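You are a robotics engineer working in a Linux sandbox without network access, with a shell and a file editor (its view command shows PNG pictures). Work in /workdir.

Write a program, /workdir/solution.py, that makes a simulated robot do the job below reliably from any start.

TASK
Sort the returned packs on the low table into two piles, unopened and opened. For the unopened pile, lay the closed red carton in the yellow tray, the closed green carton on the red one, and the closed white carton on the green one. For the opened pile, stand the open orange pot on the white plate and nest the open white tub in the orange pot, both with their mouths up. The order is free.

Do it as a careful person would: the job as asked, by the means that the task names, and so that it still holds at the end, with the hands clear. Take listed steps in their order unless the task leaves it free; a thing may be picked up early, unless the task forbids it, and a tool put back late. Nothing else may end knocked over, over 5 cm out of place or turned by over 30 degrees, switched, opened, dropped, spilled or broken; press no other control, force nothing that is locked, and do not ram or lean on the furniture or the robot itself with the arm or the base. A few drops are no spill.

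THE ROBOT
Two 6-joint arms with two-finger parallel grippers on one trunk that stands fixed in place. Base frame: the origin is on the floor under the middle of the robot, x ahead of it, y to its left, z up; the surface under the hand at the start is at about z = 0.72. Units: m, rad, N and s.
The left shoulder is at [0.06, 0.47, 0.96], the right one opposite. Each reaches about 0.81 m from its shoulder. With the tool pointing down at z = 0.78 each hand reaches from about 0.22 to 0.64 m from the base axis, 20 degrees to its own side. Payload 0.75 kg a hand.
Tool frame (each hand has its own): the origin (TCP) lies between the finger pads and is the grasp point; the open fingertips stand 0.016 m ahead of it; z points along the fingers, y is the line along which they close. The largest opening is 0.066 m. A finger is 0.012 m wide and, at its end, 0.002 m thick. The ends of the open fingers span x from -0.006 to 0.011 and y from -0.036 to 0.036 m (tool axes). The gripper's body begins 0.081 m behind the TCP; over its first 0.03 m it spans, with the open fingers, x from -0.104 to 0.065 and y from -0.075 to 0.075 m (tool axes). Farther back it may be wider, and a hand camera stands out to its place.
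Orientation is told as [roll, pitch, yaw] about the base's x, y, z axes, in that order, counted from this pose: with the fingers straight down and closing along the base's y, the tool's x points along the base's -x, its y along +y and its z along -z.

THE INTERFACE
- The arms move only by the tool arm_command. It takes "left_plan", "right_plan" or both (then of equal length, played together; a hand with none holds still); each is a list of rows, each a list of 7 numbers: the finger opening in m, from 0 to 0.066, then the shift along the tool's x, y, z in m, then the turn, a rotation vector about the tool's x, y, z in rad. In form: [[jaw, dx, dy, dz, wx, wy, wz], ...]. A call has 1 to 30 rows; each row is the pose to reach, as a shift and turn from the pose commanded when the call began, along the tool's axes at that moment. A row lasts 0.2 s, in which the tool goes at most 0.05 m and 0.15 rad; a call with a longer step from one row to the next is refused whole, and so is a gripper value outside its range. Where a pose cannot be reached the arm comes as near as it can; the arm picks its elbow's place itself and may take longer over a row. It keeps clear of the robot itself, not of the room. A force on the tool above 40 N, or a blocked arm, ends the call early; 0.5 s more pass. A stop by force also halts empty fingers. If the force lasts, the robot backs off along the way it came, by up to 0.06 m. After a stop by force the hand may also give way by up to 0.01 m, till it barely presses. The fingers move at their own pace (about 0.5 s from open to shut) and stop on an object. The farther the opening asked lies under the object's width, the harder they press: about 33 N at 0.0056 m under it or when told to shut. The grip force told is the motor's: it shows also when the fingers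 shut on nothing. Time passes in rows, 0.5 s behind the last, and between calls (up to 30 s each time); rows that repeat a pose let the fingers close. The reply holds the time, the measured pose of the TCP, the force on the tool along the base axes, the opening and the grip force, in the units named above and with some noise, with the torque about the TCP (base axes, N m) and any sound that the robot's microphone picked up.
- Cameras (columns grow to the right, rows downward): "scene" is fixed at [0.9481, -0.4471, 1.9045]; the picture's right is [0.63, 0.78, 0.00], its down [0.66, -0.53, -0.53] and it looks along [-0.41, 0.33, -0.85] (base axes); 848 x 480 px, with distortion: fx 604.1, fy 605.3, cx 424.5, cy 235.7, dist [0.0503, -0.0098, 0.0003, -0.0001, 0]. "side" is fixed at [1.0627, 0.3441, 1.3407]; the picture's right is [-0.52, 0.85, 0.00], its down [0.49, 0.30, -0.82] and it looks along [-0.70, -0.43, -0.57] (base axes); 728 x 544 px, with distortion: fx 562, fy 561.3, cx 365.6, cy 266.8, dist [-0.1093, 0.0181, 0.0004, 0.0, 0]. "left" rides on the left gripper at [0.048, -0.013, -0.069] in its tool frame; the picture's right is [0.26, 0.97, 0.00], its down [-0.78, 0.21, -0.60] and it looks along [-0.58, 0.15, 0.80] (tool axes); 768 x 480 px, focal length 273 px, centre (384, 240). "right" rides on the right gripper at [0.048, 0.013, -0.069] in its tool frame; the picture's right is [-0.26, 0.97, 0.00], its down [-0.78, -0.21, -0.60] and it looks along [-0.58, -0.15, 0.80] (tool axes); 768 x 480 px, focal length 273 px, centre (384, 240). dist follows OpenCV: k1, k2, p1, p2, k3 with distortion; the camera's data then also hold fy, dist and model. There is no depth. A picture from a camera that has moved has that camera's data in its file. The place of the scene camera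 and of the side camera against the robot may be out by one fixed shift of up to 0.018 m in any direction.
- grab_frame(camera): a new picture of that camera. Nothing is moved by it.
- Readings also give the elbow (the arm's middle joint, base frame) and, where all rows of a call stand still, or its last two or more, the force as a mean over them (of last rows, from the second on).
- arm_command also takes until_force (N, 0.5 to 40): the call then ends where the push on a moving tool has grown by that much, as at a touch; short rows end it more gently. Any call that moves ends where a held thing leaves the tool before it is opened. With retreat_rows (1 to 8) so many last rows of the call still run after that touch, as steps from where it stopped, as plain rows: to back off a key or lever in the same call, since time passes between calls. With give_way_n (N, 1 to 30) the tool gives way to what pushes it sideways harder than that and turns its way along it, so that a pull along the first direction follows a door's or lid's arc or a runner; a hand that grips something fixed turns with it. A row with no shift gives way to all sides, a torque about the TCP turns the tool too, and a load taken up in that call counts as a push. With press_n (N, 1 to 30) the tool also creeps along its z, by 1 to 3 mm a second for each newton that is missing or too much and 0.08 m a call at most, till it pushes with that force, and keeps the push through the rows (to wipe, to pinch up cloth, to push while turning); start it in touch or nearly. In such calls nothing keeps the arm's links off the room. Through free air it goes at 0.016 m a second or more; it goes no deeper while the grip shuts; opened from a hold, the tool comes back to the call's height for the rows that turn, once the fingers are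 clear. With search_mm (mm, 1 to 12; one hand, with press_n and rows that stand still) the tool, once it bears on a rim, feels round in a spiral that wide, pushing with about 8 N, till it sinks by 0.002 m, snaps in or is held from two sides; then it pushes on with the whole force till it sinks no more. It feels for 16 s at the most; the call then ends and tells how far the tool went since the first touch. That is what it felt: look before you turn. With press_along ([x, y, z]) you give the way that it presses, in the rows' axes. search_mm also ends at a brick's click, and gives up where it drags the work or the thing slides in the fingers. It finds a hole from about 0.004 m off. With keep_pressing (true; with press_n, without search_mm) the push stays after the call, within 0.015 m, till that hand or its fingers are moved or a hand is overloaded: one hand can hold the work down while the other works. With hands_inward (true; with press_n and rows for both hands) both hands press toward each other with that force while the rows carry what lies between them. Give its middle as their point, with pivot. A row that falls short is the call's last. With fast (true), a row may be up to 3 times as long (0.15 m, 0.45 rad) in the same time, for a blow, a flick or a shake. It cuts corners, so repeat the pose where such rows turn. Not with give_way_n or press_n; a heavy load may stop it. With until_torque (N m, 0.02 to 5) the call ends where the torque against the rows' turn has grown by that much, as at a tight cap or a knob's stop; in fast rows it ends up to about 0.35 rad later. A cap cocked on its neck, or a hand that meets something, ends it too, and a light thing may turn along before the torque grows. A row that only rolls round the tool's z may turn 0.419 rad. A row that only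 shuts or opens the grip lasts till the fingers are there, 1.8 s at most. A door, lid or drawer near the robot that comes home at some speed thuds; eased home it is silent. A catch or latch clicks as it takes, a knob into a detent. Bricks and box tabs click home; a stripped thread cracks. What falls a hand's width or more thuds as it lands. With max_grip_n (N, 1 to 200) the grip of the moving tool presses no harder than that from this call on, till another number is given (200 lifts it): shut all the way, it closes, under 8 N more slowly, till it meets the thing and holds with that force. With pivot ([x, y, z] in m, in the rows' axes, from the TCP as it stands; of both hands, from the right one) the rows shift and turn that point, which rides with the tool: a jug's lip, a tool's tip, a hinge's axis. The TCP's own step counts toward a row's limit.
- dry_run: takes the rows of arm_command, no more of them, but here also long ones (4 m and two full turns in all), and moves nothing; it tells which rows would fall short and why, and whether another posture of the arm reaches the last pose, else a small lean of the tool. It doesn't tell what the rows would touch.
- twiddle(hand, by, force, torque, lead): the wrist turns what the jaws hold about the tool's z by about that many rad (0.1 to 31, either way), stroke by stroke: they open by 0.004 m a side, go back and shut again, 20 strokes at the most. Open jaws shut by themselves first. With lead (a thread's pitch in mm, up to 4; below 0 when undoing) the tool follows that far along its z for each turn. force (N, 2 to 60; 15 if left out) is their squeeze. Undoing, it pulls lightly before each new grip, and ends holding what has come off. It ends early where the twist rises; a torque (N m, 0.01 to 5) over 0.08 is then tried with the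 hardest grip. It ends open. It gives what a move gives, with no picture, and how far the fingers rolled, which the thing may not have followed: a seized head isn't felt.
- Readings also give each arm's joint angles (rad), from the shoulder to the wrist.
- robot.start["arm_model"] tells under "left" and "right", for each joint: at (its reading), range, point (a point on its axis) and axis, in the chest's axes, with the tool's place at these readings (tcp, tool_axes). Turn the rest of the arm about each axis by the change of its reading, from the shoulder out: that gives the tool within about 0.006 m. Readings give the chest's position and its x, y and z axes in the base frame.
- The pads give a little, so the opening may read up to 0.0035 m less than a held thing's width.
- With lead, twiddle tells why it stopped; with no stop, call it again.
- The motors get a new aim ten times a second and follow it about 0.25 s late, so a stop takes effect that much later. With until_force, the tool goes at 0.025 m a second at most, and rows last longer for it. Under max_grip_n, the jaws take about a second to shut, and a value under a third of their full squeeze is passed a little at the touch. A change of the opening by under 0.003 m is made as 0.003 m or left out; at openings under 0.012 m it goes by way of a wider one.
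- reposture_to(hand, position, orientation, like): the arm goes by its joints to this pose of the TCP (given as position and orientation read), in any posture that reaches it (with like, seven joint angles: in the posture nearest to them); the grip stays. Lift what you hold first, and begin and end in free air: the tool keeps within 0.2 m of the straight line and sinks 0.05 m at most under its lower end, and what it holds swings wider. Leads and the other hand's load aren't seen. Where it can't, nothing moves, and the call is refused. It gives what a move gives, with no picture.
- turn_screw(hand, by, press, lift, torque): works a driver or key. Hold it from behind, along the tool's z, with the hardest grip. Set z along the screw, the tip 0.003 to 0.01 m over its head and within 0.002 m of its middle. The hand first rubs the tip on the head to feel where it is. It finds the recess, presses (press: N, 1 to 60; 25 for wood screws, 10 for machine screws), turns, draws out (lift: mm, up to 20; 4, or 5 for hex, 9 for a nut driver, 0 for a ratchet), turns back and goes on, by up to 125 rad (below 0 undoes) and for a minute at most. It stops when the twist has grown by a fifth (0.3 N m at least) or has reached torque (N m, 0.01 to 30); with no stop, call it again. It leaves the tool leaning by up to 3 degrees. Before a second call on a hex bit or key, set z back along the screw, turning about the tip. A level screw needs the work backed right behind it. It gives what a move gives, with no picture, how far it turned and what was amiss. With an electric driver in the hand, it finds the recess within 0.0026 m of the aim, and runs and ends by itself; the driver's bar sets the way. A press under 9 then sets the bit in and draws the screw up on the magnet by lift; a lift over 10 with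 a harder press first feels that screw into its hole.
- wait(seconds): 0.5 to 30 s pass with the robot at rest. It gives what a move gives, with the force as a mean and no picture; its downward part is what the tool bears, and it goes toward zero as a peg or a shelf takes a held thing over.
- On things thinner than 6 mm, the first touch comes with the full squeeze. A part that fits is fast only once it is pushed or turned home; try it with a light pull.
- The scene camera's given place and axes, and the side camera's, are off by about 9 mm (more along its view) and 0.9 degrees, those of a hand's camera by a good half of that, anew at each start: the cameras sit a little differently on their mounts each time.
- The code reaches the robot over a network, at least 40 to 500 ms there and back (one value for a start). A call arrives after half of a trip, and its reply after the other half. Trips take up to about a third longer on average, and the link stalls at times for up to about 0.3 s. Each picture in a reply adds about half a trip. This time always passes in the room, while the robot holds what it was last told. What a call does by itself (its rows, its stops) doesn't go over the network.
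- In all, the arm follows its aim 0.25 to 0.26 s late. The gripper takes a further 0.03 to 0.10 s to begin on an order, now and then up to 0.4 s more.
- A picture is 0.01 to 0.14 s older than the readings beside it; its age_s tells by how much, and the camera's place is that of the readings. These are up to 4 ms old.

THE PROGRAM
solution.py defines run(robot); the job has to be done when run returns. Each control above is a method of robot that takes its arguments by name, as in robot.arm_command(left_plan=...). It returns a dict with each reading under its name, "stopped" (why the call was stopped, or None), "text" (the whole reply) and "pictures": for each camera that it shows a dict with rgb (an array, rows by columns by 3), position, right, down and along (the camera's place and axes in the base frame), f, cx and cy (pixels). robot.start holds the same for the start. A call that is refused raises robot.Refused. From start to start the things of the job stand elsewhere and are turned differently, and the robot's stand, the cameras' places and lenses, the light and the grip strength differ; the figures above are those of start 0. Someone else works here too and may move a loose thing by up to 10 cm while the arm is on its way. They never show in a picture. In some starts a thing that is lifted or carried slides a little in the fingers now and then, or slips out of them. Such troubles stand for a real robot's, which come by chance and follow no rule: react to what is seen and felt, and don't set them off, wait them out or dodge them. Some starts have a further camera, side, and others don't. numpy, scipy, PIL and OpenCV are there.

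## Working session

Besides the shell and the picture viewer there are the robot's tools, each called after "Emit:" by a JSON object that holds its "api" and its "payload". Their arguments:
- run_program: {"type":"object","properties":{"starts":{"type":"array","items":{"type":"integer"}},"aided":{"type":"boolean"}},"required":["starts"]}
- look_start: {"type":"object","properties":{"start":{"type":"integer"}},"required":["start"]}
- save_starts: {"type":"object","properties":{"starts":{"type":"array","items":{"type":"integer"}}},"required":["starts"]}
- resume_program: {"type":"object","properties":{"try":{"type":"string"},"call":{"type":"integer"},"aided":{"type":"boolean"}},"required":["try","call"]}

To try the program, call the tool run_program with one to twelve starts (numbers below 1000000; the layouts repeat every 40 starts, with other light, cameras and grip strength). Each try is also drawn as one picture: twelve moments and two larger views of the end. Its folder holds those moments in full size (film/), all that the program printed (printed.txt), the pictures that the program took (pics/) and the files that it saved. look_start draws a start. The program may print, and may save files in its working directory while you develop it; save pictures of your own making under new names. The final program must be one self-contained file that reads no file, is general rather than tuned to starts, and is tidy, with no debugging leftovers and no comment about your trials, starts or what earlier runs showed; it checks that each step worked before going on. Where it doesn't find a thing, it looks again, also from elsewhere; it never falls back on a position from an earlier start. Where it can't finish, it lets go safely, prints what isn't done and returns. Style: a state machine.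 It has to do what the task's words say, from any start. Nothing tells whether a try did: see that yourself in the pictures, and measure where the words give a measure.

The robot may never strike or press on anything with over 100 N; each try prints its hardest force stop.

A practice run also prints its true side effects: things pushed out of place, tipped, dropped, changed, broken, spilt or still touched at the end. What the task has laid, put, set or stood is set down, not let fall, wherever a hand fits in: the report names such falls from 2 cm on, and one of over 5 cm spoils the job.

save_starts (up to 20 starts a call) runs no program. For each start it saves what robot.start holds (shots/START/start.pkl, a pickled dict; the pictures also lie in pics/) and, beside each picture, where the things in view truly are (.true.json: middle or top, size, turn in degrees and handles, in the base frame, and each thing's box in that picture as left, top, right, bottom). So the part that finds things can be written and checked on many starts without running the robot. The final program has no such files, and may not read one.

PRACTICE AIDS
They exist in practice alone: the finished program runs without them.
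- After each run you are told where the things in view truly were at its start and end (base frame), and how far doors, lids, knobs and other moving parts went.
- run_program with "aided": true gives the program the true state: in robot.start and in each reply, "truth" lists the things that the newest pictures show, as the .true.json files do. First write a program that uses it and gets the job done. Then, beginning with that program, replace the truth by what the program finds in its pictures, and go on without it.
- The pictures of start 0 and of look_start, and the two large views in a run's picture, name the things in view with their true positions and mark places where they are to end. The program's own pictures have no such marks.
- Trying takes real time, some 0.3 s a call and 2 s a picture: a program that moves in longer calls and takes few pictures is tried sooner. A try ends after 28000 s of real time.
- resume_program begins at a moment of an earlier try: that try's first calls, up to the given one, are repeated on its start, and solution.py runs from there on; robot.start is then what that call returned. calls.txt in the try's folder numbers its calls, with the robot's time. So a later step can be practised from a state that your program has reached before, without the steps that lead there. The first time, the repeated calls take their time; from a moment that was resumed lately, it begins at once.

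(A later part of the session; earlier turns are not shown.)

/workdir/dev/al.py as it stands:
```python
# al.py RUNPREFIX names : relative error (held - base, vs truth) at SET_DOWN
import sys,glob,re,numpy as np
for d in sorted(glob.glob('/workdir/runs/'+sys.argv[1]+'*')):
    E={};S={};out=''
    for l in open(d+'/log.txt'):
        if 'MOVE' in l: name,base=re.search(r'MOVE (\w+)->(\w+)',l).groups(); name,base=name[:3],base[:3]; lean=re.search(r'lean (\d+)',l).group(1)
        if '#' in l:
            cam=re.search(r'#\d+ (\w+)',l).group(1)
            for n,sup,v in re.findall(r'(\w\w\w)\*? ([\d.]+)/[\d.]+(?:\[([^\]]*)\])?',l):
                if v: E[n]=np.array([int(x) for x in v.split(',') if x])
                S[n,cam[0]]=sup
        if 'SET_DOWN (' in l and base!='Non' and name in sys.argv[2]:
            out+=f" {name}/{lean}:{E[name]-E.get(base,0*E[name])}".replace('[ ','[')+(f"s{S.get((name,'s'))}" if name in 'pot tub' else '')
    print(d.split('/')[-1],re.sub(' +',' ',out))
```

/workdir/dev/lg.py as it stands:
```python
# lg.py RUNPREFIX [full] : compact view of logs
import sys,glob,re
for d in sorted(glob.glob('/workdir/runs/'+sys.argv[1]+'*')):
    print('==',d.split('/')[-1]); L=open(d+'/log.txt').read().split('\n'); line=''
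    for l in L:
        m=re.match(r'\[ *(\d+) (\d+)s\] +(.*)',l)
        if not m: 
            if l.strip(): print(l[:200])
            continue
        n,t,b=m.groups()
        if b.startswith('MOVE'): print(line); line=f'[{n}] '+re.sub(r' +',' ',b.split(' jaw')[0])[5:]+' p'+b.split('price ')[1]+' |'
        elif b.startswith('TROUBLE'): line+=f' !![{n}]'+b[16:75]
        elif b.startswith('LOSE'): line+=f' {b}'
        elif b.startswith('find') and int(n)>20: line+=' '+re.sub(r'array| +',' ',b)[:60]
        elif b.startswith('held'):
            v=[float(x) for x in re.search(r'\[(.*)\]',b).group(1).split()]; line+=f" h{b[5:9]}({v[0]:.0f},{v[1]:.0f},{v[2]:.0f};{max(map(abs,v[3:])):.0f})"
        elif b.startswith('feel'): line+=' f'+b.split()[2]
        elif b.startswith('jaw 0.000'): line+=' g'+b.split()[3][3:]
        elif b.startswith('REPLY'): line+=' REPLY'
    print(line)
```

Emit:
{"api": "run_program", "payload": {"starts": [11,12,13,14,16,18,19,20,21,23,24,25], "aided": true}}

```text
start 11: the program ran to its end; ended at 636 s after 439 calls; force stops 0; side effects: none; picture: runs/009_start11/film.png
truly, at the start (base frame, m): staples box middle [0.404, 0.238, 0.735], turned 156.0 degrees; tees tray top [0.647, 0.094, 0.723], turned -83.0 degrees; panel pins box middle [0.345, 0.042, 0.74], turned 79.0 degrees; bandage box middle [0.535, 0.242, 0.75], turned 149.0 degrees; screw pot middle [0.465, -0.068, 0.75], turned -93.0 degrees; side plate top [0.647, -0.126, 0.726], turned 173.0 degrees; screw tub middle [0.319, -0.093, 0.755], turned -81.0 degrees; screw pot top [0.465, -0.068, 0.724], turned -93.0 degrees; screw gun direction switch middle [0.357, 0.38, 0.894], slid to 0.0 (shut 0.0, open 0.012); screw gun middle [0.349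, 0.4, 0.877], turned 95.0 degrees; screw gun trigger middle [0.349, 0.4, 0.883], slid to -0.0 (shut 0.0, open 0.006); battery pack middle [0.35, 0.39, 0.749], turned 95.0 degrees; screw gun chuck middle [0.337, 0.537, 0.93], turned to 0.0 degrees (shut 0.0, open 360.0); tees tray middle [0.647, 0.094, 0.742], turned -83.0 degrees
truly, at the end (base frame, m): staples box middle [0.62, 0.093, 0.739], turned -11.0 degrees; tees tray top [0.646, 0.095, 0.723], turned -83.0 degrees; panel pins box middle [0.619, 0.096, 0.774], turned 154.0 degrees; bandage box middle [0.617, 0.098, 0.824], turned 155.0 degrees; screw pot middle [0.65, -0.13, 0.756], turned 135.0 degrees; side plate top [0.647, -0.126, 0.726], turned 173.0 degrees; screw tub middle [0.65, -0.129, 0.765], turned -173.0 degrees; screw pot top [0.65, -0.13, 0.73], turned 135.0 degrees; screw gun direction switch middle [0.357, 0.38, 0.894], slid to 0.0 (shut 0.0, open 0.012); screw gun middle [0.349, 0.4, 0.877], turned 95.0 degrees; screw gun trigger middle [0.349, 0.4, 0.883], slid to -0.0 (shut 0.0, open 0.006); screw gun chuck middle [0.337, 0.537, 0.93], turned to 0.0 degrees (shut 0.0, open 360.0); battery pack middle [0.35, 0.39, 0.749], turned 95.0 degrees
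truly, parts that move: screw gun direction switch slides from 0 (shut) to 12 (open) mm: 0 at the start, 0 to 0 on the way, 0 at the end; screw gun trigger slides from 0 (shut) to 6 (open) mm: -0 at the start, -0 to -0 on the way, -0 at the end; screw gun chuck turns from 0 (shut) to 360 (open) degrees: 0 at the start, 0 to 0 on the way, 0 at the end
Both piles stand.

start 12: the program ran to its end; ended at 524 s after 300 calls; force stops 0; side effects: none; picture: runs/009_start12/film.png
truly, at the start (base frame, m): staples box middle [0.32, 0.236, 0.735], turned -15.0 degrees; tees tray top [0.664, 0.186, 0.723], turned 11.0 degrees; panel pins box middle [0.395, 0.074, 0.74], turned 109.0 degrees; bandage box middle [0.472, 0.061, 0.75], turned 80.0 degrees; screw pot middle [0.405, -0.055, 0.75], turned -75.0 degrees; side plate top [0.608, -0.147, 0.726], turned 87.0 degrees; screw tub middle [0.421, -0.204, 0.755], turned 161.0 degrees; screw pot top [0.405, -0.055, 0.724], turned -75.0 degrees; screw gun middle [0.349, 0.4, 0.877], turned 95.0 degrees; screw gun direction switch middle [0.357, 0.381, 0.894], slid to 0.0 (shut 0.0, open 0.012); battery pack middle [0.35, 0.39, 0.749], turned 95.0 degrees; tees tray middle [0.664, 0.186, 0.742], turned 11.0 degrees
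truly, at the end (base frame, m): staples box middle [0.664, 0.202, 0.739], turned -175.0 degrees; tees tray top [0.664, 0.186, 0.723], turned 10.0 degrees; panel pins box middle [0.663, 0.203, 0.774], turned 156.0 degrees; bandage box middle [0.662, 0.203, 0.824], turned 157.0 degrees; screw pot middle [0.612, -0.156, 0.756], turned -155.0 degrees; side plate top [0.608, -0.147, 0.726], turned 87.0 degrees; screw tub middle [0.612, -0.155, 0.765], turned 90.0 degrees; screw pot top [0.612, -0.156, 0.73], turned -155.0 degrees; screw gun direction switch middle [0.357, 0.381, 0.894], slid to 0.0 (shut 0.0, open 0.012); screw gun middle [0.349, 0.4, 0.877], turned 95.0 degrees; battery pack middle [0.35, 0.39, 0.749], turned 95.0 degrees
truly, parts that move: screw gun direction switch slides from 0 (shut) to 12 (open) mm: 0 at the start, 0 to 0 on the way, 0 at the end; screw gun chuck turns from 0 (shut) to 360 (open) degrees: 0 at the start, 0 to 0 on the way, 0 at the end
APPROACH: the orange pot isn't where it was
Both piles stand.

start 13: the program ran to its end; ended at 405 s after 291 calls; force stops 0; side effects: none; picture: runs/009_start13/film.png
truly, at the start (base frame, m): staples box middle [0.289, 0.185, 0.735], turned 129.0 degrees; tees tray top [0.576, 0.049, 0.723], turned -81.0 degrees; panel pins box middle [0.305, -0.006, 0.74], turned -125.0 degrees; bandage box middle [0.421, 0.052, 0.75], turned -93.0 degrees; screw pot middle [0.347, -0.119, 0.75], turned -96.0 degrees; side plate top [0.565, -0.198, 0.726], turned -97.0 degrees; screw tub middle [0.307, -0.236, 0.755], turned 95.0 degrees; screw pot top [0.347, -0.119, 0.724], turned -96.0 degrees; screw gun middle [0.299, 0.35, 0.877], turned 95.0 degrees; screw gun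 direction switch middle [0.307, 0.331, 0.894], slid to 0.0 (shut 0.0, open 0.012); screw gun trigger middle [0.299, 0.35, 0.883], slid to -0.0 (shut 0.0, open 0.006); side plate middle [0.565, -0.198, 0.73], turned -97.0 degrees; battery pack middle [0.3, 0.34, 0.749], turned 95.0 degrees; screw gun chuck middle [0.287, 0.487, 0.93], turned to 0.0 degrees (shut 0.0, open 360.0); tees tray middle [0.576, 0.049, 0.742], turned -81.0 degrees
truly, at the end (base frame, m): staples box middle [0.544, 0.037, 0.739], turned -24.0 degrees; tees tray top [0.576, 0.049, 0.723], turned -81.0 degrees; panel pins box middle [0.544, 0.037, 0.774], turned -24.0 degrees; bandage box middle [0.541, 0.039, 0.824], turned -37.0 degrees; screw pot middle [0.562, -0.208, 0.756], turned -150.0 degrees; side plate top [0.565, -0.198, 0.726], turned -97.0 degrees; screw tub middle [0.561, -0.209, 0.765], turned 35.0 degrees; screw pot top [0.562, -0.208, 0.73], turned -150.0 degrees; screw gun chuck middle [0.287, 0.487, 0.93], turned to 0.0 degrees (shut 0.0, open 360.0); screw gun direction switch middle [0.307, 0.331, 0.894], slid to 0.0 (shut 0.0, open 0.012); screw gun middle [0.299, 0.35, 0.877], turned 95.0 degrees; screw gun trigger middle [0.299, 0.35, 0.883], slid to -0.0 (shut 0.0, open 0.006); battery pack middle [0.3, 0.34, 0.749], turned 95.0 degrees
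truly, parts that move: screw gun direction switch slides from 0 (shut) to 12 (open) mm: 0 at the start, 0 to 0 on the way, 0 at the end; screw gun trigger slides from 0 (shut) to 6 (open) mm: -0 at the start, -0 to -0 on the way, -0 at the end; screw gun chuck turns from 0 (shut) to 360 (open) degrees: 0 at the start, 0 to 0 on the way, 0 at the end
Both piles stand.

start 14: the program ran to its end; ended at 401 s after 298 calls; force stops 0; side effects: none; picture: runs/009_start14/film.png
truly, at the start (base frame, m): staples box middle [0.342, 0.167, 0.735], turned -131.0 degrees; tees tray top [0.622, 0.147, 0.723], turned 47.0 degrees; panel pins box middle [0.366, 0.072, 0.74], turned -14.0 degrees; bandage box middle [0.441, 0.237, 0.75], turned 108.0 degrees; screw pot middle [0.34, -0.061, 0.75], turned -49.0 degrees; side plate top [0.635, -0.119, 0.726], turned -87.0 degrees; screw tub middle [0.456, -0.195, 0.755], turned -8.0 degrees; screw pot top [0.34, -0.061, 0.724], turned -49.0 degrees; screw gun middle [0.299, 0.4, 0.877], turned 95.0 degrees; screw gun direction switch middle [0.307, 0.381, 0.894], slid to 0.0 (shut 0.0, open 0.012); screw gun trigger middle [0.299, 0.4, 0.883], slid to -0.0 (shut 0.0, open 0.006); battery pack middle [0.3, 0.39, 0.749], turned 95.0 degrees; side plate middle [0.635, -0.119, 0.73], turned -87.0 degrees; screw gun chuck middle [0.287, 0.537, 0.93], turned to 0.0 degrees (shut 0.0, open 360.0); tees tray middle [0.622, 0.147, 0.742], turned 47.0 degrees
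truly, at the end (base frame, m): staples box middle [0.599, 0.172, 0.739], turned 136.0 degrees; tees tray top [0.622, 0.147, 0.723], turned 47.0 degrees; panel pins box middle [0.598, 0.175, 0.774], turned -44.0 degrees; bandage box middle [0.599, 0.174, 0.824], turned -59.0 degrees; screw pot middle [0.629, -0.115, 0.756], turned -27.0 degrees; screw tub middle [0.63, -0.116, 0.765], turned 58.0 degrees; screw gun direction switch middle [0.307, 0.381, 0.894], slid to 0.0 (shut 0.0, open 0.012); screw gun middle [0.299, 0.4, 0.877], turned 95.0 degrees; screw gun trigger middle [0.299, 0.4, 0.883], slid to -0.0 (shut 0.0, open 0.006); screw gun chuck middle [0.287, 0.537, 0.93], turned to 0.0 degrees (shut 0.0, open 360.0); battery pack middle [0.3, 0.39, 0.749], turned 95.0 degrees
truly, parts that move: screw gun direction switch slides from 0 (shut) to 12 (open) mm: 0 at the start, 0 to 0 on the way, 0 at the end; screw gun trigger slides from 0 (shut) to 6 (open) mm: -0 at the start, -0 to -0 on the way, -0 at the end; screw gun chuck turns from 0 (shut) to 360 (open) degrees: 0 at the start, 0 to 0 on the way, 0 at the end
APPROACH: the orange pot isn't where it was
Both piles stand.

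start 16: the program ran to its end; ended at 412 s after 313 calls; force stops 0; side effects: none; picture: runs/009_start16/film.png
truly, at the start (base frame, m): staples box middle [0.363, 0.127, 0.735], turned -168.0 degrees; tees tray top [0.664, 0.129, 0.723], turned 84.0 degrees; panel pins box middle [0.332, -0.054, 0.74], turned -174.0 degrees; bandage box middle [0.492, 0.134, 0.75], turned -136.0 degrees; screw pot middle [0.437, -0.018, 0.75], turned -86.0 degrees; side plate top [0.633, -0.13, 0.726], turned 162.0 degrees; screw tub middle [0.309, -0.251, 0.755], turned 169.0 degrees; screw pot top [0.437, -0.018, 0.724], turned -86.0 degrees; screw gun middle [0.349, 0.35, 0.877], turned 95.0 degrees; screw gun direction switch middle [0.357, 0.33, 0.894], slid to 0.0 (shut 0.0, open 0.012); screw gun trigger middle [0.349, 0.35, 0.883], slid to -0.0 (shut 0.0, open 0.006); battery pack middle [0.35, 0.34, 0.749], turned 95.0 degrees; screw gun chuck middle [0.337, 0.487, 0.93], turned to 0.0 degrees (shut 0.0, open 360.0); side plate middle [0.633, -0.13, 0.73], turned 162.0 degrees
truly, at the end (base frame, m): staples box middle [0.637, 0.132, 0.739], turned 156.0 degrees; tees tray top [0.664, 0.129, 0.723], turned 84.0 degrees; panel pins box middle [0.638, 0.132, 0.774], turned 156.0 degrees; bandage box middle [0.637, 0.132, 0.824], turned 158.0 degrees; screw pot middle [0.63, -0.134, 0.756], turned -60.0 degrees; screw tub middle [0.629, -0.133, 0.765], turned 68.0 degrees; screw gun chuck middle [0.337, 0.487, 0.93], turned to 0.0 degrees (shut 0.0, open 360.0); screw gun direction switch middle [0.357, 0.33, 0.894], slid to 0.0 (shut 0.0, open 0.012); screw gun middle [0.349, 0.35, 0.877], turned 95.0 degrees; screw gun trigger middle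 [0.349, 0.35, 0.883], slid to -0.0 (shut 0.0, open 0.006); battery pack middle [0.35, 0.34, 0.749], turned 95.0 degrees
truly, parts that move: screw gun direction switch slides from 0 (shut) to 12 (open) mm: 0 at the start, 0 to 0 on the way, 0 at the end; screw gun trigger slides from 0 (shut) to 6 (open) mm: -0 at the start, -0 to -0 on the way, -0 at the end; screw gun chuck turns from 0 (shut) to 360 (open) degrees: 0 at the start, 0 to 0 on the way, 0 at the end
APPROACH: the orange pot isn't where it was
Both piles stand.

start 18: the program ran to its end; ended at 483 s after 279 calls; force stops 0; side effects: none; picture: runs/009_start18/film.png
truly, at the start (base frame, m): staples box middle [0.4, 0.222, 0.735], turned 79.0 degrees; tees tray top [0.589, 0.185, 0.723], turned 163.0 degrees; panel pins box middle [0.433, 0.013, 0.74], turned -7.0 degrees; bandage box middle [0.447, 0.109, 0.75], turned 92.0 degrees; screw pot middle [0.407, -0.092, 0.75], turned -83.0 degrees; side plate top [0.586, -0.194, 0.726], turned -90.0 degrees; screw tub middle [0.319, -0.264, 0.755], turned 96.0 degrees; screw pot top [0.407, -0.092, 0.724], turned -83.0 degrees; screw gun middle [0.299, 0.35, 0.877], turned 95.0 degrees; screw gun direction switch middle [0.307, 0.331, 0.894], slid to 0.0 (shut 0.0, open 0.012); screw gun trigger middle [0.299, 0.35, 0.883], slid to -0.0 (shut 0.0, open 0.006); battery pack middle [0.3, 0.34, 0.749], turned 95.0 degrees; screw gun chuck middle [0.287, 0.487, 0.93], turned to 0.0 degrees (shut 0.0, open 360.0); tees tray middle [0.589, 0.185, 0.742], turned 163.0 degrees
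truly, at the end (base frame, m): staples box middle [0.588, 0.186, 0.739], turned -17.0 degrees; tees tray top [0.589, 0.185, 0.723], turned 163.0 degrees; panel pins box middle [0.59, 0.185, 0.774], turned 12.0 degrees; bandage box middle [0.589, 0.186, 0.824], turned 163.0 degrees; screw pot middle [0.586, -0.193, 0.756], turned -141.0 degrees; screw tub middle [0.588, -0.193, 0.765], turned -24.0 degrees; screw gun chuck middle [0.287, 0.487, 0.93], turned to 0.0 degrees (shut 0.0, open 360.0); screw gun direction switch middle [0.307, 0.331, 0.894], slid to 0.0 (shut 0.0, open 0.012); screw gun middle [0.299, 0.35, 0.877], turned 95.0 degrees; screw gun trigger middle [0.299, 0.35, 0.883], slid to -0.0 (shut 0.0, open 0.006); battery pack middle [0.3, 0.34, 0.749], turned 95.0 degrees
truly, parts that move: screw gun direction switch slides from 0 (shut) to 12 (open) mm: 0 at the start, 0 to 0 on the way, 0 at the end; screw gun trigger slides from 0 (shut) to 6 (open) mm: -0 at the start, -0 to -0 on the way, -0 at the end; screw gun chuck turns from 0 (shut) to 360 (open) degrees: 0 at the start, 0 to 0 on the way, 0 at the end
Both piles stand.

start 19: the program ran to its end; ended at 685 s after 419 calls; force stops 1, the hardest at 40 N; side effects: none; picture: runs/009_start19/film.png
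truly, at the start (base frame, m): staples box middle [0.335, 0.206, 0.735], turned -7.0 degrees; tees tray top [0.695, 0.14, 0.723], turned -155.0 degrees; panel pins box middle [0.375, 0.096, 0.74], turned 87.0 degrees; bandage box middle [0.495, 0.241, 0.75], turned 81.0 degrees; screw pot middle [0.326, -0.045, 0.75], turned -117.0 degrees; side plate top [0.656, -0.147, 0.726], turned -121.0 degrees; screw tub middle [0.446, -0.207, 0.755], turned -80.0 degrees; screw pot top [0.326, -0.045, 0.724], turned -117.0 degrees; screw gun middle [0.349, 0.4, 0.877], turned 95.0 degrees; screw gun direction switch middle [0.357, 0.38, 0.894], slid to 0.0 (shut 0.0, open 0.012); screw gun trigger middle [0.349, 0.4, 0.883], slid to -0.0 (shut 0.0, open 0.006); battery pack middle [0.35, 0.39, 0.749], turned 95.0 degrees; screw gun chuck middle [0.337, 0.537, 0.93], turned to 0.0 degrees (shut 0.0, open 360.0); side plate middle [0.656, -0.147, 0.73], turned -121.0 degrees
truly, at the end (base frame, m): staples box middle [0.683, 0.169, 0.739], turned -16.0 degrees; tees tray top [0.695, 0.14, 0.723], turned -155.0 degrees; panel pins box middle [0.68, 0.168, 0.774], turned 162.0 degrees; bandage box middle [0.683, 0.169, 0.824], turned -162.0 degrees; screw pot middle [0.652, -0.148, 0.756], turned 155.0 degrees; side plate top [0.656, -0.147, 0.726], turned -121.0 degrees; screw tub middle [0.653, -0.147, 0.765], turned -143.0 degrees; screw pot top [0.652, -0.148, 0.73], turned 155.0 degrees; screw gun direction switch middle [0.357, 0.38, 0.894], slid to 0.0 (shut 0.0, open 0.012); screw gun middle [0.349, 0.4, 0.877], turned 95.0 degrees; screw gun trigger middle [0.349, 0.4, 0.883], slid to -0.0 (shut 0.0, open 0.006); screw gun chuck middle [0.337, 0.537, 0.93],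 turned to 0.0 degrees (shut 0.0, open 360.0); battery pack middle [0.35, 0.39, 0.749], turned 95.0 degrees
truly, parts that move: screw gun direction switch slides from 0 (shut) to 12 (open) mm: 0 at the start, 0 to 0 on the way, 0 at the end; screw gun trigger slides from 0 (shut) to 6 (open) mm: -0 at the start, -0 to -0 on the way, -0 at the end; screw gun chuck turns from 0 (shut) to 360 (open) degrees: 0 at the start, 0 to 0 on the way, 0 at the end
CARRY: the left arm stopped: stopped in row 3 (left hand): the force on the tool passed its limit at 40 N (the readings are from after the stop); the commanded pose is now the measured one
ALIGN: the white carton didn't line up with its place
Both piles stand.

start 20: the program ran to its end; ended at 540 s after 315 calls; force stops 1, the hardest at 40 N; side effects: none; picture: runs/009_start20/film.png
truly, at the start (base frame, m): staples box middle [0.612, -0.148, 0.735], turned 19.0 degrees; tees tray top [0.323, -0.154, 0.723], turned 157.0 degrees; panel pins box middle [0.488, -0.077, 0.74], turned -23.0 degrees; bandage box middle [0.466, -0.179, 0.75], turned -94.0 degrees; screw pot middle [0.485, 0.111, 0.75], turned 86.0 degrees; side plate top [0.266, 0.185, 0.726], turned -90.0 degrees; screw tub middle [0.613, 0.24, 0.755], turned -25.0 degrees; screw pot top [0.485, 0.111, 0.724], turned 86.0 degrees; tees tray middle [0.323, -0.154, 0.742], turned 157.0 degrees; screw gun direction switch middle [0.593, -0.331, 0.894], slid to 0.0 (shut 0.0, open 0.012); screw gun middle [0.601, -0.35, 0.877], turned -85.0 degrees; screw gun trigger middle [0.601, -0.35, 0.883], slid to -0.0 (shut 0.0, open 0.006); side plate middle [0.266, 0.185, 0.73], turned -90.0 degrees; battery pack middle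 [0.6, -0.34, 0.749], turned -85.0 degrees
truly, at the end (base frame, m): staples box middle [0.326, -0.161, 0.739], turned -22.0 degrees; tees tray top [0.324, -0.153, 0.723], turned 157.0 degrees; panel pins box middle [0.321, -0.163, 0.774], turned 158.0 degrees; bandage box middle [0.321, -0.164, 0.824], turned 158.0 degrees; screw pot middle [0.269, 0.179, 0.756], turned 31.0 degrees; screw tub middle [0.269, 0.18, 0.765], turned 37.0 degrees; screw pot top [0.269, 0.179, 0.73], turned 31.0 degrees; screw gun direction switch middle [0.593, -0.331, 0.894], slid to 0.0 (shut 0.0, open 0.012); screw gun chuck middle [0.613, -0.487, 0.93], turned to 0.0 degrees (shut 0.0, open 360.0); screw gun middle [0.601, -0.35, 0.877], turned -85.0 degrees; screw gun trigger middle [0.601, -0.35, 0.883], slid to -0.0 (shut 0.0, open 0.006)
truly, parts that move: screw gun direction switch slides from 0 (shut) to 12 (open) mm: 0 at the start, 0 to 0 on the way, 0 at the end; screw gun trigger slides from 0 (shut) to 6 (open) mm: -0 at the start, -0 to -0 on the way, -0 at the end; screw gun chuck turns from 0 (shut) to 360 (open) degrees: 0 at the start, 0 to 0 on the way, 0 at the end
APPROACH: the red carton isn't where it was
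CARRY: the right arm stopped: stopped in row 3 (right hand): the force on the tool passed its limit at 40 N (the readings are from after the stop); the commanded pose is now the measured one
Both piles stand.

start 21: the program ran to its end; ended at 523 s after 345 calls; force stops 0; side effects: none; picture: runs/009_start21/film.png
truly, at the start (base frame, m): staples box middle [0.247, 0.024, 0.735], turned -87.0 degrees; tees tray top [0.608, 0.099, 0.723], turned 164.0 degrees; panel pins box middle [0.415, -0.071, 0.74], turned 96.0 degrees; bandage box middle [0.405, 0.049, 0.75], turned 89.0 degrees; screw pot middle [0.31, -0.133, 0.75], turned 87.0 degrees; side plate top [0.599, -0.211, 0.726], turned 80.0 degrees; screw tub middle [0.309, -0.291, 0.755], turned -14.0 degrees; screw pot top [0.31, -0.133, 0.724], turned 87.0 degrees; screw gun middle [0.299, 0.3, 0.877], turned 95.0 degrees; screw gun direction switch middle [0.307, 0.281, 0.894], slid to 0.0 (shut 0.0, open 0.012); screw gun trigger middle [0.299, 0.3, 0.883], slid to -0.0 (shut 0.0, open 0.006); battery pack middle [0.3, 0.29, 0.749], turned 95.0 degrees; screw gun chuck middle [0.287, 0.437, 0.93], turned to 0.0 degrees (shut 0.0, open 360.0); tees tray middle [0.608, 0.099, 0.742], turned 164.0 degrees; side plate middle [0.599, -0.211, 0.73], turned 80.0 degrees
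truly, at the end (base frame, m): staples box middle [0.607, 0.123, 0.739], turned -14.0 degrees; tees tray top [0.608, 0.099, 0.723], turned 164.0 degrees; panel pins box middle [0.606, 0.123, 0.774], turned 166.0 degrees; bandage box middle [0.608, 0.124, 0.824], turned 167.0 degrees; screw pot middle [0.598, -0.216, 0.756], turned 107.0 degrees; side plate top [0.599, -0.211, 0.726], turned 80.0 degrees; screw tub middle [0.599, -0.215, 0.765], turned 78.0 degrees; screw pot top [0.598, -0.216, 0.73], turned 107.0 degrees; screw gun chuck middle [0.287, 0.437, 0.93], turned to 0.0 degrees (shut 0.0, open 360.0); screw gun direction switch middle [0.307, 0.281, 0.894], slid to 0.0 (shut 0.0, open 0.012); screw gun trigger middle [0.299, 0.3, 0.883], slid to -0.0 (shut 0.0, open 0.006); screw gun middle [0.299, 0.3, 0.877], turned 95.0 degrees; battery pack middle [0.3, 0.29, 0.749], turned 95.0 degrees
truly, parts that move: screw gun direction switch slides from 0 (shut) to 12 (open) mm: 0 at the start, 0 to 0 on the way, 0 at the end; screw gun trigger slides from 0 (shut) to 6 (open) mm: -0 at the start, -0 to -0 on the way, -0 at the end; screw gun chuck turns from 0 (shut) to 360 (open) degrees: 0 at the start, 0 to 0 on the way, 0 at the end
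APPROACH: the red carton isn't where it was
Both piles stand.

start 23: the program ran to its end; ended at 545 s after 309 calls; force stops 0; side effects: none; picture: runs/009_start23/film.png
truly, at the start (base frame, m): staples box middle [0.46, 0.156, 0.735], turned 48.0 degrees; tees tray top [0.659, 0.16, 0.723], turned 44.0 degrees; panel pins box middle [0.309, 0.088, 0.74], turned 84.0 degrees; bandage box middle [0.448, 0.019, 0.75], turned -108.0 degrees; screw pot middle [0.374, -0.129, 0.75], turned -51.0 degrees; side plate top [0.625, -0.171, 0.726], turned -101.0 degrees; screw tub middle [0.347, -0.291, 0.755], turned 1.0 degrees; screw pot top [0.374, -0.129, 0.724], turned -51.0 degrees; screw gun middle [0.349, 0.3, 0.877], turned 95.0 degrees; screw gun direction switch middle [0.357, 0.28, 0.894], slid to 0.0 (shut 0.0, open 0.012); screw gun trigger middle [0.349, 0.3, 0.883], slid to -0.0 (shut 0.0, open 0.006); battery pack middle [0.35, 0.29, 0.749], turned 95.0 degrees; screw gun chuck middle [0.337, 0.437, 0.93], turned to 0.0 degrees (shut 0.0, open 360.0); side plate middle [0.625, -0.171, 0.73], turned -101.0 degrees; tees tray middle [0.659, 0.16, 0.742], turned 44.0 degrees
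truly, at the end (base frame, m): staples box middle [0.637, 0.176, 0.739], turned 126.0 degrees; tees tray top [0.659, 0.16, 0.723], turned 44.0 degrees; panel pins box middle [0.634, 0.177, 0.774], turned -53.0 degrees; bandage box middle [0.635, 0.176, 0.824], turned -37.0 degrees; screw pot middle [0.626, -0.181, 0.756], turned -116.0 degrees; side plate top [0.625, -0.171, 0.726], turned -101.0 degrees; screw tub middle [0.626, -0.18, 0.765], turned -68.0 degrees; screw gun chuck middle [0.337, 0.437, 0.93], turned to 0.0 degrees (shut 0.0, open 360.0); screw gun direction switch middle [0.357, 0.28, 0.894], slid to 0.0 (shut 0.0, open 0.012); screw gun trigger middle [0.349, 0.3, 0.883], slid to -0.0 (shut 0.0, open 0.006); screw gun middle [0.349, 0.3, 0.877], turned 95.0 degrees; battery pack middle [0.35, 0.29, 0.749], turned 95.0 degrees
truly, parts that move: screw gun direction switch slides from 0 (shut) to 12 (open) mm: 0 at the start, 0 to 0 on the way, 0 at the end; screw gun trigger slides from 0 (shut) to 6 (open) mm: -0 at the start, -0 to -0 on the way, -0 at the end; screw gun chuck turns from 0 (shut) to 360 (open) degrees: 0 at the start, 0 to 0 on the way, 0 at the end
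APPROACH: the orange pot isn't where it was
Both piles stand.

start 24: the program ran to its end; ended at 430 s after 291 calls; force stops 0; side effects: none; picture: runs/009_start24/film.png
truly, at the start (base frame, m): staples box middle [0.339, 0.168, 0.735], turned 4.0 degrees; tees tray top [0.63, 0.108, 0.723], turned -88.0 degrees; panel pins box middle [0.361, 0.086, 0.74], turned 106.0 degrees; bandage box middle [0.433, 0.213, 0.75], turned 105.0 degrees; screw pot middle [0.327, -0.056, 0.75], turned 108.0 degrees; side plate top [0.591, -0.131, 0.726], turned 170.0 degrees; screw tub middle [0.369, -0.187, 0.755], turned -173.0 degrees; screw pot top [0.327, -0.056, 0.724], turned 108.0 degrees; screw gun middle [0.299, 0.4, 0.877], turned 95.0 degrees; screw gun direction switch middle [0.307, 0.381, 0.894], slid to 0.0 (shut 0.0, open 0.012); screw gun trigger middle [0.299, 0.4, 0.883], slid to -0.0 (shut 0.0, open 0.006); battery pack middle [0.3, 0.39, 0.749], turned 95.0 degrees; screw gun chuck middle [0.287, 0.537, 0.93], turned to 0.0 degrees (shut 0.0, open 360.0); tees tray middle [0.63, 0.108, 0.742], turned -88.0 degrees
truly, at the end (base frame, m): staples box middle [0.62, 0.1, 0.739], turned -6.0 degrees; tees tray top [0.631, 0.107, 0.723], turned -88.0 degrees; panel pins box middle [0.617, 0.102, 0.774], turned 142.0 degrees; bandage box middle [0.616, 0.105, 0.824], turned -38.0 degrees; screw pot middle [0.587, -0.126, 0.756], turned 126.0 degrees; screw tub middle [0.588, -0.127, 0.765], turned -121.0 degrees; screw pot top [0.587, -0.126, 0.73], turned 126.0 degrees; screw gun direction switch middle [0.307, 0.381, 0.894], slid to 0.0 (shut 0.0, open 0.012); screw gun middle [0.299, 0.4, 0.877], turned 95.0 degrees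; screw gun trigger middle [0.299, 0.4, 0.883], slid to -0.0 (shut 0.0, open 0.006); screw gun chuck middle [0.287, 0.537, 0.93], turned to 0.0 degrees (shut 0.0, open 360.0); battery pack middle [0.3, 0.39, 0.749], turned 95.0 degrees
truly, parts that move: screw gun direction switch slides from 0 (shut) to 12 (open) mm: 0 at the start, 0 to 0 on the way, 0 at the end; screw gun trigger slides from 0 (shut) to 6 (open) mm: -0 at the start, -0 to -0 on the way, -0 at the end; screw gun chuck turns from 0 (shut) to 360 (open) degrees: 0 at the start, 0 to 0 on the way, 0 at the end
Both piles stand.

start 25: the program ran to its end; ended at 444 s after 320 calls; force stops 0; side effects: none; picture: runs/009_start25/film.png
truly, at the start (base frame, m): staples box middle [0.314, 0.199, 0.735], turned -18.0 degrees; tees tray top [0.65, 0.117, 0.723], turned 178.0 degrees; panel pins box middle [0.458, 0.002, 0.74], turned -161.0 degrees; bandage box middle [0.474, 0.22, 0.75], turned 83.0 degrees; screw pot middle [0.327, -0.107, 0.75], turned -162.0 degrees; side plate top [0.62, -0.172, 0.726], turned 107.0 degrees; screw tub middle [0.328, -0.256, 0.755], turned 162.0 degrees; screw pot top [0.327, -0.107, 0.724], turned -162.0 degrees; screw gun middle [0.299, 0.35, 0.877], turned 95.0 degrees; screw gun direction switch middle [0.307, 0.331, 0.894], slid to 0.0 (shut 0.0, open 0.012); screw gun trigger middle [0.299, 0.35, 0.883], slid to -0.0 (shut 0.0, open 0.006); battery pack middle [0.3, 0.34, 0.749], turned 95.0 degrees; side plate middle [0.62, -0.172, 0.73], turned 107.0 degrees; screw gun chuck middle [0.287, 0.487, 0.93], turned to 0.0 degrees (shut 0.0, open 360.0); tees tray middle [0.65, 0.117, 0.742], turned 178.0 degrees
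truly, at the end (base frame, m): staples box middle [0.655, 0.144, 0.739], turned 170.0 degrees; tees tray top [0.65, 0.117, 0.723], turned 178.0 degrees; panel pins box middle [0.653, 0.145, 0.774], turned 155.0 degrees; bandage box middle [0.652, 0.144, 0.824], turned 156.0 degrees; screw pot middle [0.623, -0.178, 0.756], turned -130.0 degrees; side plate top [0.62, -0.172, 0.726], turned 107.0 degrees; screw tub middle [0.622, -0.177, 0.765], turned 71.0 degrees; screw gun chuck middle [0.287, 0.487, 0.93], turned to 0.0 degrees (shut 0.0, open 360.0); screw gun direction switch middle [0.307, 0.331, 0.894], slid to 0.0 (shut 0.0, open 0.012); screw gun middle [0.299, 0.35, 0.877], turned 95.0 degrees; screw gun trigger middle [0.299, 0.35, 0.883], slid to -0.0 (shut 0.0, open 0.006); battery pack middle [0.3, 0.34, 0.749], turned 95.0 degrees
truly, parts that move: screw gun direction switch slides from 0 (shut) to 12 (open) mm: 0 at the start, 0 to 0 on the way, 0 at the end; screw gun trigger slides from 0 (shut) to 6 (open) mm: -0 at the start, -0 to -0 on the way, -0 at the end; screw gun chuck turns from 0 (shut) to 360 (open) degrees: 0 at the start, 0 to 0 on the way, 0 at the end
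Both piles stand.
```

```bash
cd /workdir/dev; export OMP_NUM_THREADS=1; for r in 11 19 20 21; do python lg.py 009_start$r | cut -c1-300; done; python al.py 009 "pot tub red gre whi" | sed 's/s0\.[0-9]*//g'; grep -c "" ../runs/009*/printed.txt | tr '\n' ' ' | sed 's/..\/runs\/009_//g; s/\/printed.txt//g'
```

```text
== 009_start11

[22] pot->plate right lean 30 skew 0 at [ 40.6 -23.5 39. ] p0.5/0.7 | f-0.2 g026 h0.60(2,4,-0;22) h0.67(5,6,11;26) h0.75(5,7,-4;27) f1.7
[74] pot->plate right lean 25 skew 0 at [33.2 33.2 39. ] p0.4/0.5 | f-0.2 g026 h0.98(-1,-2,-0;3) h0.99(-1,-3,-0;4) f2.3
[124] tub->pot right lean 30 skew 0 at [42.2 -0. 62. ] p0.6/0.7 | f-0.3 g026 h0.96(-2,-0,1;2) h0.97(-2,-0,1;1) f2.3
[186] red->None left lean 20 skew 0 at [ 0. 0. 18.] p0.3/5.0 | f-1.5 g441 h0.96(1,0,-1;2) h0.95(0,0,-1;1) f3.1
[229] red->tray left lean 30 skew 0 at [ 0. 0. 18.] p0.5/4.3 | f-0.9 g441 h0.86(1,0,1;1) h0.97(0,0,0;1) f2.5
[287] green->red left lean 35 skew 0 at [ 0. 0. 24.] p0.8/1.5 | f-0.5 g490 h0.81(7,0,3;1) h0.80(8,0,3;1) f3.9
[347] white->None left lean 5 skew 0 at [ 0. -0. 40.] p0.0/2.3 | f1.7 g383 h0.97(1,-0,-0;2) h0.86(1,0,-1;3) f1.9
[393] white->green left lean 40 skew 0 at [ 0. -0. 40.] p1.0/1.2 | f1.2 g383 h0.87(-0,1,2;2) h0.83(-1,-0,1;2) f3.9
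== 009_start19

[22] pot->plate right lean 30 skew 0 at [46.9 -0. 39. ] p0.5/0.7 | f-0.5 g031 h0.99(-2,4,-0;1) h0.95(-2,4,-0;1) f0.6
[70] tub->pot right lean 30 skew 0 at [ 36.6 -21.1 62. ] p0.5/0.8 | f1.4 g039 h0.87(-2,-0,0;1) h0.97(-0,2,-0;3) h0.96(-0,2,-0;3) f1.2
[134] red->tray left lean 30 skew 0 at [-15.3 0. 18. ] p1.7/6.2 | f-0.3 g441 h0.77(-1,-0,-1;1) REPLY !![158]'the left arm stopped: stopped in row 3 (left hand): the fo h0.94(-1,-0,-0;2) f2.7
[185] red->tray left lean 30 skew 0 at [-15.3 0. 18. ] p1.0/5.4 | f-0.6 g441 h0.90(0,-1,-1;1) h0.85(1,-0,-2;1) f-0.4
[241] green->None left lean 0 skew 0 at [ 0. 0. 24.] p0.0/2.3 | f1.3 g489 h0.75(0,0,0;1) h0.88(0,0,-0;1) f2.2
[283] green->red left lean 40 skew 0 at [ 0. -0. 24.] p1.0/1.3 | f0.1 g489 h0.92(2,0,-2;0) h0.85(8,-0,4;11) h0.80(8,0,3;11) h0.77(8,0,3;11) f3.8
[339] white->green left lean 40 skew 0 at [ 0. -0. 40.] p1.0/1.2 | f-0.4 g381 h0.88(1,1,0;0) h0.74(2,1,1;10) h0.65(1,0,-4;31) h0.79(18,-2,5;30) h0.76(20,-2,6;42) !![383]"the white carton didn't line up with its place") h0.81(13,-2,7;29) h0.78(12,-2,6;26) f8.3 h0.84(10,-2,6;22)
== 009_start20

[23] pot->plate left lean 7 skew 0 at [12.1 45.3 39. ] p0.0/0.0 | f-1.5 g019 h0.93(-4,-0,-2;1) h0.83(-4,0,-2;2) f4.4
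[75] tub->pot left lean 10 skew 0 at [-40.8 -10.9 62. ] p0.1/0.2 | f0.8 g027 h0.89(1,-1,-0;1) h0.87(2,-1,-0;1) f4.0
[137] red->tray right lean 25 skew 0 at [-15.3 0. 18. ] p1.6/2.0 | LOSE red !![149]"the red carton isn't where it was") find red (0.87,  ([621. , -80.5, 720. ]), 0.03)
[156] red->tray right lean 25 skew 0 at [-15.3 0. 18. ] p1.7/2.1 | f0.9 g442 h0.97(0,0,-0;1) REPLY !![180]'the right arm stopped: stopped in row 3 (right hand): the  h0.95(0,0,0;2) f2.1
[219] green->red right lean 25 skew 0 at [ 0. 0. 24.] p1.6/1.6 | f0.8 g490 h0.99(2,0,-2;2) h0.98(2,0,-2;2) f6.5 h0.98(2,0,-3;4)
[271] white->green right lean 0 skew 0 at [ 0. 0. 40.] p0.0/0.1 | f0.8 g381 h0.81(1,-0,2;1) h0.95(0,-0,2;1) f2.9
== 009_start21

[22] pot->plate right lean 11 skew 0 at [-33.2 33.2 39. ] p0.1/0.1 | f-0.4 g023 h0.97(-3,-4,-1;1) h0.95(-3,-4,-1;1) f4.7
[72] tub->pot right lean 15 skew 0 at [-29.9 29.9 62. ] p0.1/0.3 | f0.2 g030 h0.92(-2,-1,1;2) h0.94(-1,-2,0;2) h0.93(-1,-2,0;2) f2.7
[133] red->None right lean 10 skew 14 at [ 0. 0. 18.] p2.1/4.2 | f0.8 g479 h0.90(0,-2,4;10) h0.90(0,-2,4;10) f2.4
[176] red->tray left lean 25 skew 0 at [ 0. 0. 18.] p0.3/1.0 | LOSE red !![187]"the red carton isn't where it was") find red (0.88,  ([ 279.7, -112. , 720. ]), 0.03)
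[194] red->tray left lean 25 skew 0 at [ 0. 0. 18.] p0.4/1.1 | f0.0 g442 h0.86(-0,0,1;0) h0.91(-0,0,1;1) f3.4
[251] green->red left lean 20 skew 0 at [11.9 -0. 24. ] p2.3/2.7 | f0.1 g492 h0.73(2,1,0;1) h0.82(1,0,-0;1) f2.2
[299] white->green left lean 25 skew 0 at [ 0. 0. 40.] p0.6/1.0 | f-0.0 g383 h0.82(2,0,-0;2) h0.71(1,-0,-1;1) f2.6
009_start11  pot/30:[5 5 -9] pot/25:[-2 -1 -4] tub/30:[0 1 -2] red/30:[0 0 -2] gre/35:[4 -3 0] whi/40:[2 -1 1]
009_start12  pot/16:[1 1 1] tub/20:[-1 0 -1] red/35:[2 0 -1] gre/25:[3 -1 -1] whi/35:[0 0 -2]
009_start13  pot/7:[4 8 4] tub/6:[0 1 -2] red/20:[1 2 -1] gre/30:[2 -1 -1] whi/30:[2 -3 -1]
009_start14  pot/30:[0 -1 1] tub/35:[0 1 0] red/20:[2 -2 -3] gre/20:[2 -2 0] whi/20:[2 -1 1]
009_start16  pot/25:[0 -3 2] tub/30:[2 1 1] red/30:[0 0 0] gre/30:[1 0 0] whi/35:[4 -1 0]
009_start18  pot/7:[0 0 1] tub/10:[-1 0 0] red/25:[2 -2 -1] gre/30:[-1 -1 -2] whi/20:[2 -1 -1]
009_start19  pot/30:[4 -3 -4] tub/30:[0 1 -3] red/30:[3 -1 -1] red/30:[4 -1 -1] gre/40:[4 -1 -6] whi/40:[4 -2 -7]
009_start20  pot/7:[-1 2 1] tub/10:[0 -1 2] red/25:[2 -3 -2] gre/25:[4 4 4] whi/0:[1 2 0]
009_start21  pot/11:[1 0 0] tub/15:[-1 0 0] red/25:[2 -2 -2] gre/20:[1 0 -1] whi/25:[-1 0 0]
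009_start23  pot/20:[0 -3 0] tub/25:[0 0 0] red/25:[0 -1 -2] gre/25:[4 0 -2] whi/25:[0 1 -1]
009_start24  pot/16:[0 -1 1] tub/20:[0 1 -1] red/30:[0 0 1] gre/25:[3 -2 0] whi/30:[3 -1 3]
009_start25  pot/20:[0 0 1] tub/25:[1 -1 1] red/35:[0 -1 -3] gre/35:[2 -2 0] whi/25:[1 0 -1]
start11:1 start12:2 start13:1 start14:2 start16:2 start18:1 start19:3 start20:3 start21:2 start23:2 start24:1 start25:1 
```

```bash
cd /workdir/dev; awk -F'[][ ]+' '$2>=368 && $2<=412' ../runs/009_start19/log.txt | grep -v "jaw\|scene\|side:\|right:" | sed 's/ (real.*//' | cut -c1-150 | head -48; echo;  awk -F'[][ ]+' '$2>=40 && $2<=74' ../runs/009_start11/log.txt | grep -v "jaw\|left:" | sed 's/ (real.*//' | cut -c1-130 | head -40
```

```text
[368 614s]   #119 left: tra 0.94/0.3[-1,1,-1] pla 0.93/0.3[-2,1,0] gre 0.76/0.1[-1,-1,0] whi* 0.74/0.7[0,1,-1]
[368 614s]   held 0.74 gap 0.0381 vs plan [ 2.1  1.   0.6  0.5 10.3  0.1] tilt 10.1
[369 614s]   #120 left: tra 0.87/0.3[-1,1,-1] pla 0.92/0.3[-2,1,0] gre 0.74/0.1[-1,-1,0] whi* 0.77/0.7[0,0,-1]
[372 619s]   #122 left: tra 0.82/0.2[-1,1,-1] pla 0.97/0.2[-1,1,0] gre 0.48/0.2[-1,-1,0] whi* 0.65/0.7[-5,1,4]
[372 619s]   held 0.65 gap 0.0381 vs plan [ 1.1  0.2 -4.4  0.3 30.9  2.5] tilt 25.7
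[373 619s]   #123 left: tra 0.85/0.2[-1,1,-1] pla 0.92/0.2[-1,1,0] gre 0.51/0.2[-1,-1,0] whi* 0.69/0.7[-5,1,4]
[376 625s]   #125 left: gre 0.03/0.2[-1,-1,0] whi* 0.79/0.6[8,-3,-9]
[376 625s]   held 0.79 gap 0.0381 vs plan [17.7 -2.2  5.   1.  30.3  5.4] tilt 2.3
[377 625s]   #126 left: gre 0.21/0.2[-1,-1,0] whi* 0.67/0.7[8,-3,-9]
[380 630s]   #128 left: tra 0.80/0.1[-1,2,-1] gre 0.04/0.1[-1,-2,0] whi* 0.76/0.6[6,-3,-13]
[380 630s]   held 0.76 gap 0.0381 vs plan [20.4 -2.2  6.5  1.5 41.9  5.4] tilt 11.2
[381 630s]   #129 left: tra 0.87/0.1[-1,2,-1] gre 0.04/0.1[-1,-2,0] whi* 0.76/0.6[6,-3,-13]
[383 635s] TROUBLE Trouble("the white carton didn't line up with its place")
[383 635s] RECOVER
[386 635s]   #133 left: gre 0.09/0.1[-1,-2,0] whi* 0.80/0.6[8,-1,-13]
[387 635s] CARRY
[388 635s]   #135 left: whi* 0.85/0.6[6,-2,-14]
[390 635s]   #137 left: whi* 0.86/0.6[7,-2,-13]
[391 645s]   via [658.3 163.8 872.5] off [3.8 1.9 6.9]
[391 645s] ALIGN
[392 645s]   #138 left: whi* 0.81/0.6[7,,1,-11]
[392 645s]   held 0.81 gap 0.0381 vs plan [12.9 -2.1  6.9  0.9 28.8  5.4] tilt 12.6
[393 645s]   #139 left: whi* 0.82/0.6[7,,1,-10]
[396 650s]   #141 left: whi* 0.78/0.6[3,-1,-8]
[396 650s]   held 0.78 gap 0.0381 vs plan [12.2 -2.2  5.9  0.8 25.7  5.5] tilt 1.2
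[397 650s]   #142 left: whi* 0.77/0.6[3,-1,-8]
[398 650s] SET_DOWN
[407 666s]   feel short 8.3 left [-2.4 -0.  -8.3 -0.6  0.9  0.1]
[408 666s]   #144 left: tra 0.85/0.1[0,2,-1] gre 0.58/0.2[-1,-1,0] whi* 0.84/0.6[4,-2,-6]
[408 666s]   held 0.84 gap 0.0381 vs plan [10.  -2.1  5.8  0.8 21.9  5.5] tilt 1.8
[408 666s] RELEASE
[411 671s]   settle off 1.8

[ 40 63s]   feel short -0.2 left [-0.6 -0.5 -0.2  0.1  0.2 -0.1]
[ 41 63s]   #15 right: tra 0.03/0.3[3,-5,0] pot 0.04/0.4[0,-1,0] red 0.00/0.2[3,-1,0] pla 0.05/0.2[-2,-2,0]
[ 42 63s]   #16 scene: tra 0.83/1.0[3,-5,0] pot 0.68/0.8[-1,-1,0] red 0.94/1.0[3,-1,0] gre 0.86/1.0[2,1,-1] pla 0.99/1.0[-2,-2,0] 
[ 43 66s] LIFT
[ 44 67s]   via [505.3 -91.6 788.8] off [ 0.9 -1.7 -2.2]
[ 45 67s]   #17 right: pla 0.06/0.3[-2,-2,0] pot* 0.60/0.4[16,7,-2]
[ 45 67s]   held 0.60 gap 0.0026 vs plan [  1.8   4.5  -0.3 -22.2  13.3   2.1] tilt 25.5
[ 45 67s] CARRY
[ 46 67s]   #18 right: pla 0.05/0.3[-2,-2,0] pot* 0.60/0.4[16,6,-3]
[ 47 67s]   #19 scene: tra 0.82/1.0[3,-5,0] red 0.94/1.0[3,-1,0] gre 0.87/1.0[2,1,-1] pla 0.99/1.0[-2,-1,0] tub 0.89/0.6[-1,2,1] w
[ 48 67s]   #20 right: pla 0.04/0.3[-2,-1,0] pot* 0.60/0.4[15,6,-3]
[ 49 73s]   via [ 464.3 -147.   791.4] off [-0.2 -0.5 -1.8]
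[ 49 73s] ALIGN
[ 50 73s]   #21 right: tra 0.08/0.2[3,-5,0] pot* 0.67/0.5[7,,3,-23]
[ 50 73s]   held 0.67 gap 0.0026 vs plan [  5.2   6.3  11.4 -26.5  17.6   2.4] tilt 6.1
[ 52 75s]   #22 right: pot* 0.75/0.5[3,4,-9]
[ 52 75s]   held 0.75 gap 0.0026 vs plan [  5.3   7.4  -3.8 -27.   19.2   2.7] tilt 1.4
[ 52 75s] SET_DOWN
[ 64 90s]   feel short 1.7 left [-1.9 -2.2 -1.7 -0.5  0.8  0. ]
[ 64 90s] RELEASE
[ 66 93s]   settle off 3.2
[ 69 97s]   #23 right: tra 0.00/0.0[4,-6,0] pla 0.89/0.8[0,-3,0] pot 0.95/0.9[3,3,0]
[ 69 97s] REVIEW
[ 71 101s]   #24 scene: tra 0.82/1.0 red 0.95/1.0[4,0,0] gre 0.87/1.0[3,2,-1] pla 0.99/1.0 tub 0.88/1.0[1,2,1] whi 0.96/1.0[4,-1,0
[ 72 101s]   #25 side: tra 0.76/1.0 red 0.83/1.0[4,0,0] gre 0.83/1.0[3,2,-1] pla 0.97/1.0 tub 0.90/1.0[1,3,1] whi 0.93/1.0[4,-1,0]
[ 74 101s]   #27 right: tra 0.62/1.0 red 0.76/0.6[4,2,0] pla 0.94/1.0 tub 0.77/0.9[1,4,1] whi 0.84/1.0[4,0,0] pot 0.83/1.0[2,1,0]
[ 74 101s]   drill (array([354. , 401.1]), 92)
[ 74 101s] CHOOSE
[ 74 101s] APPROACH
```

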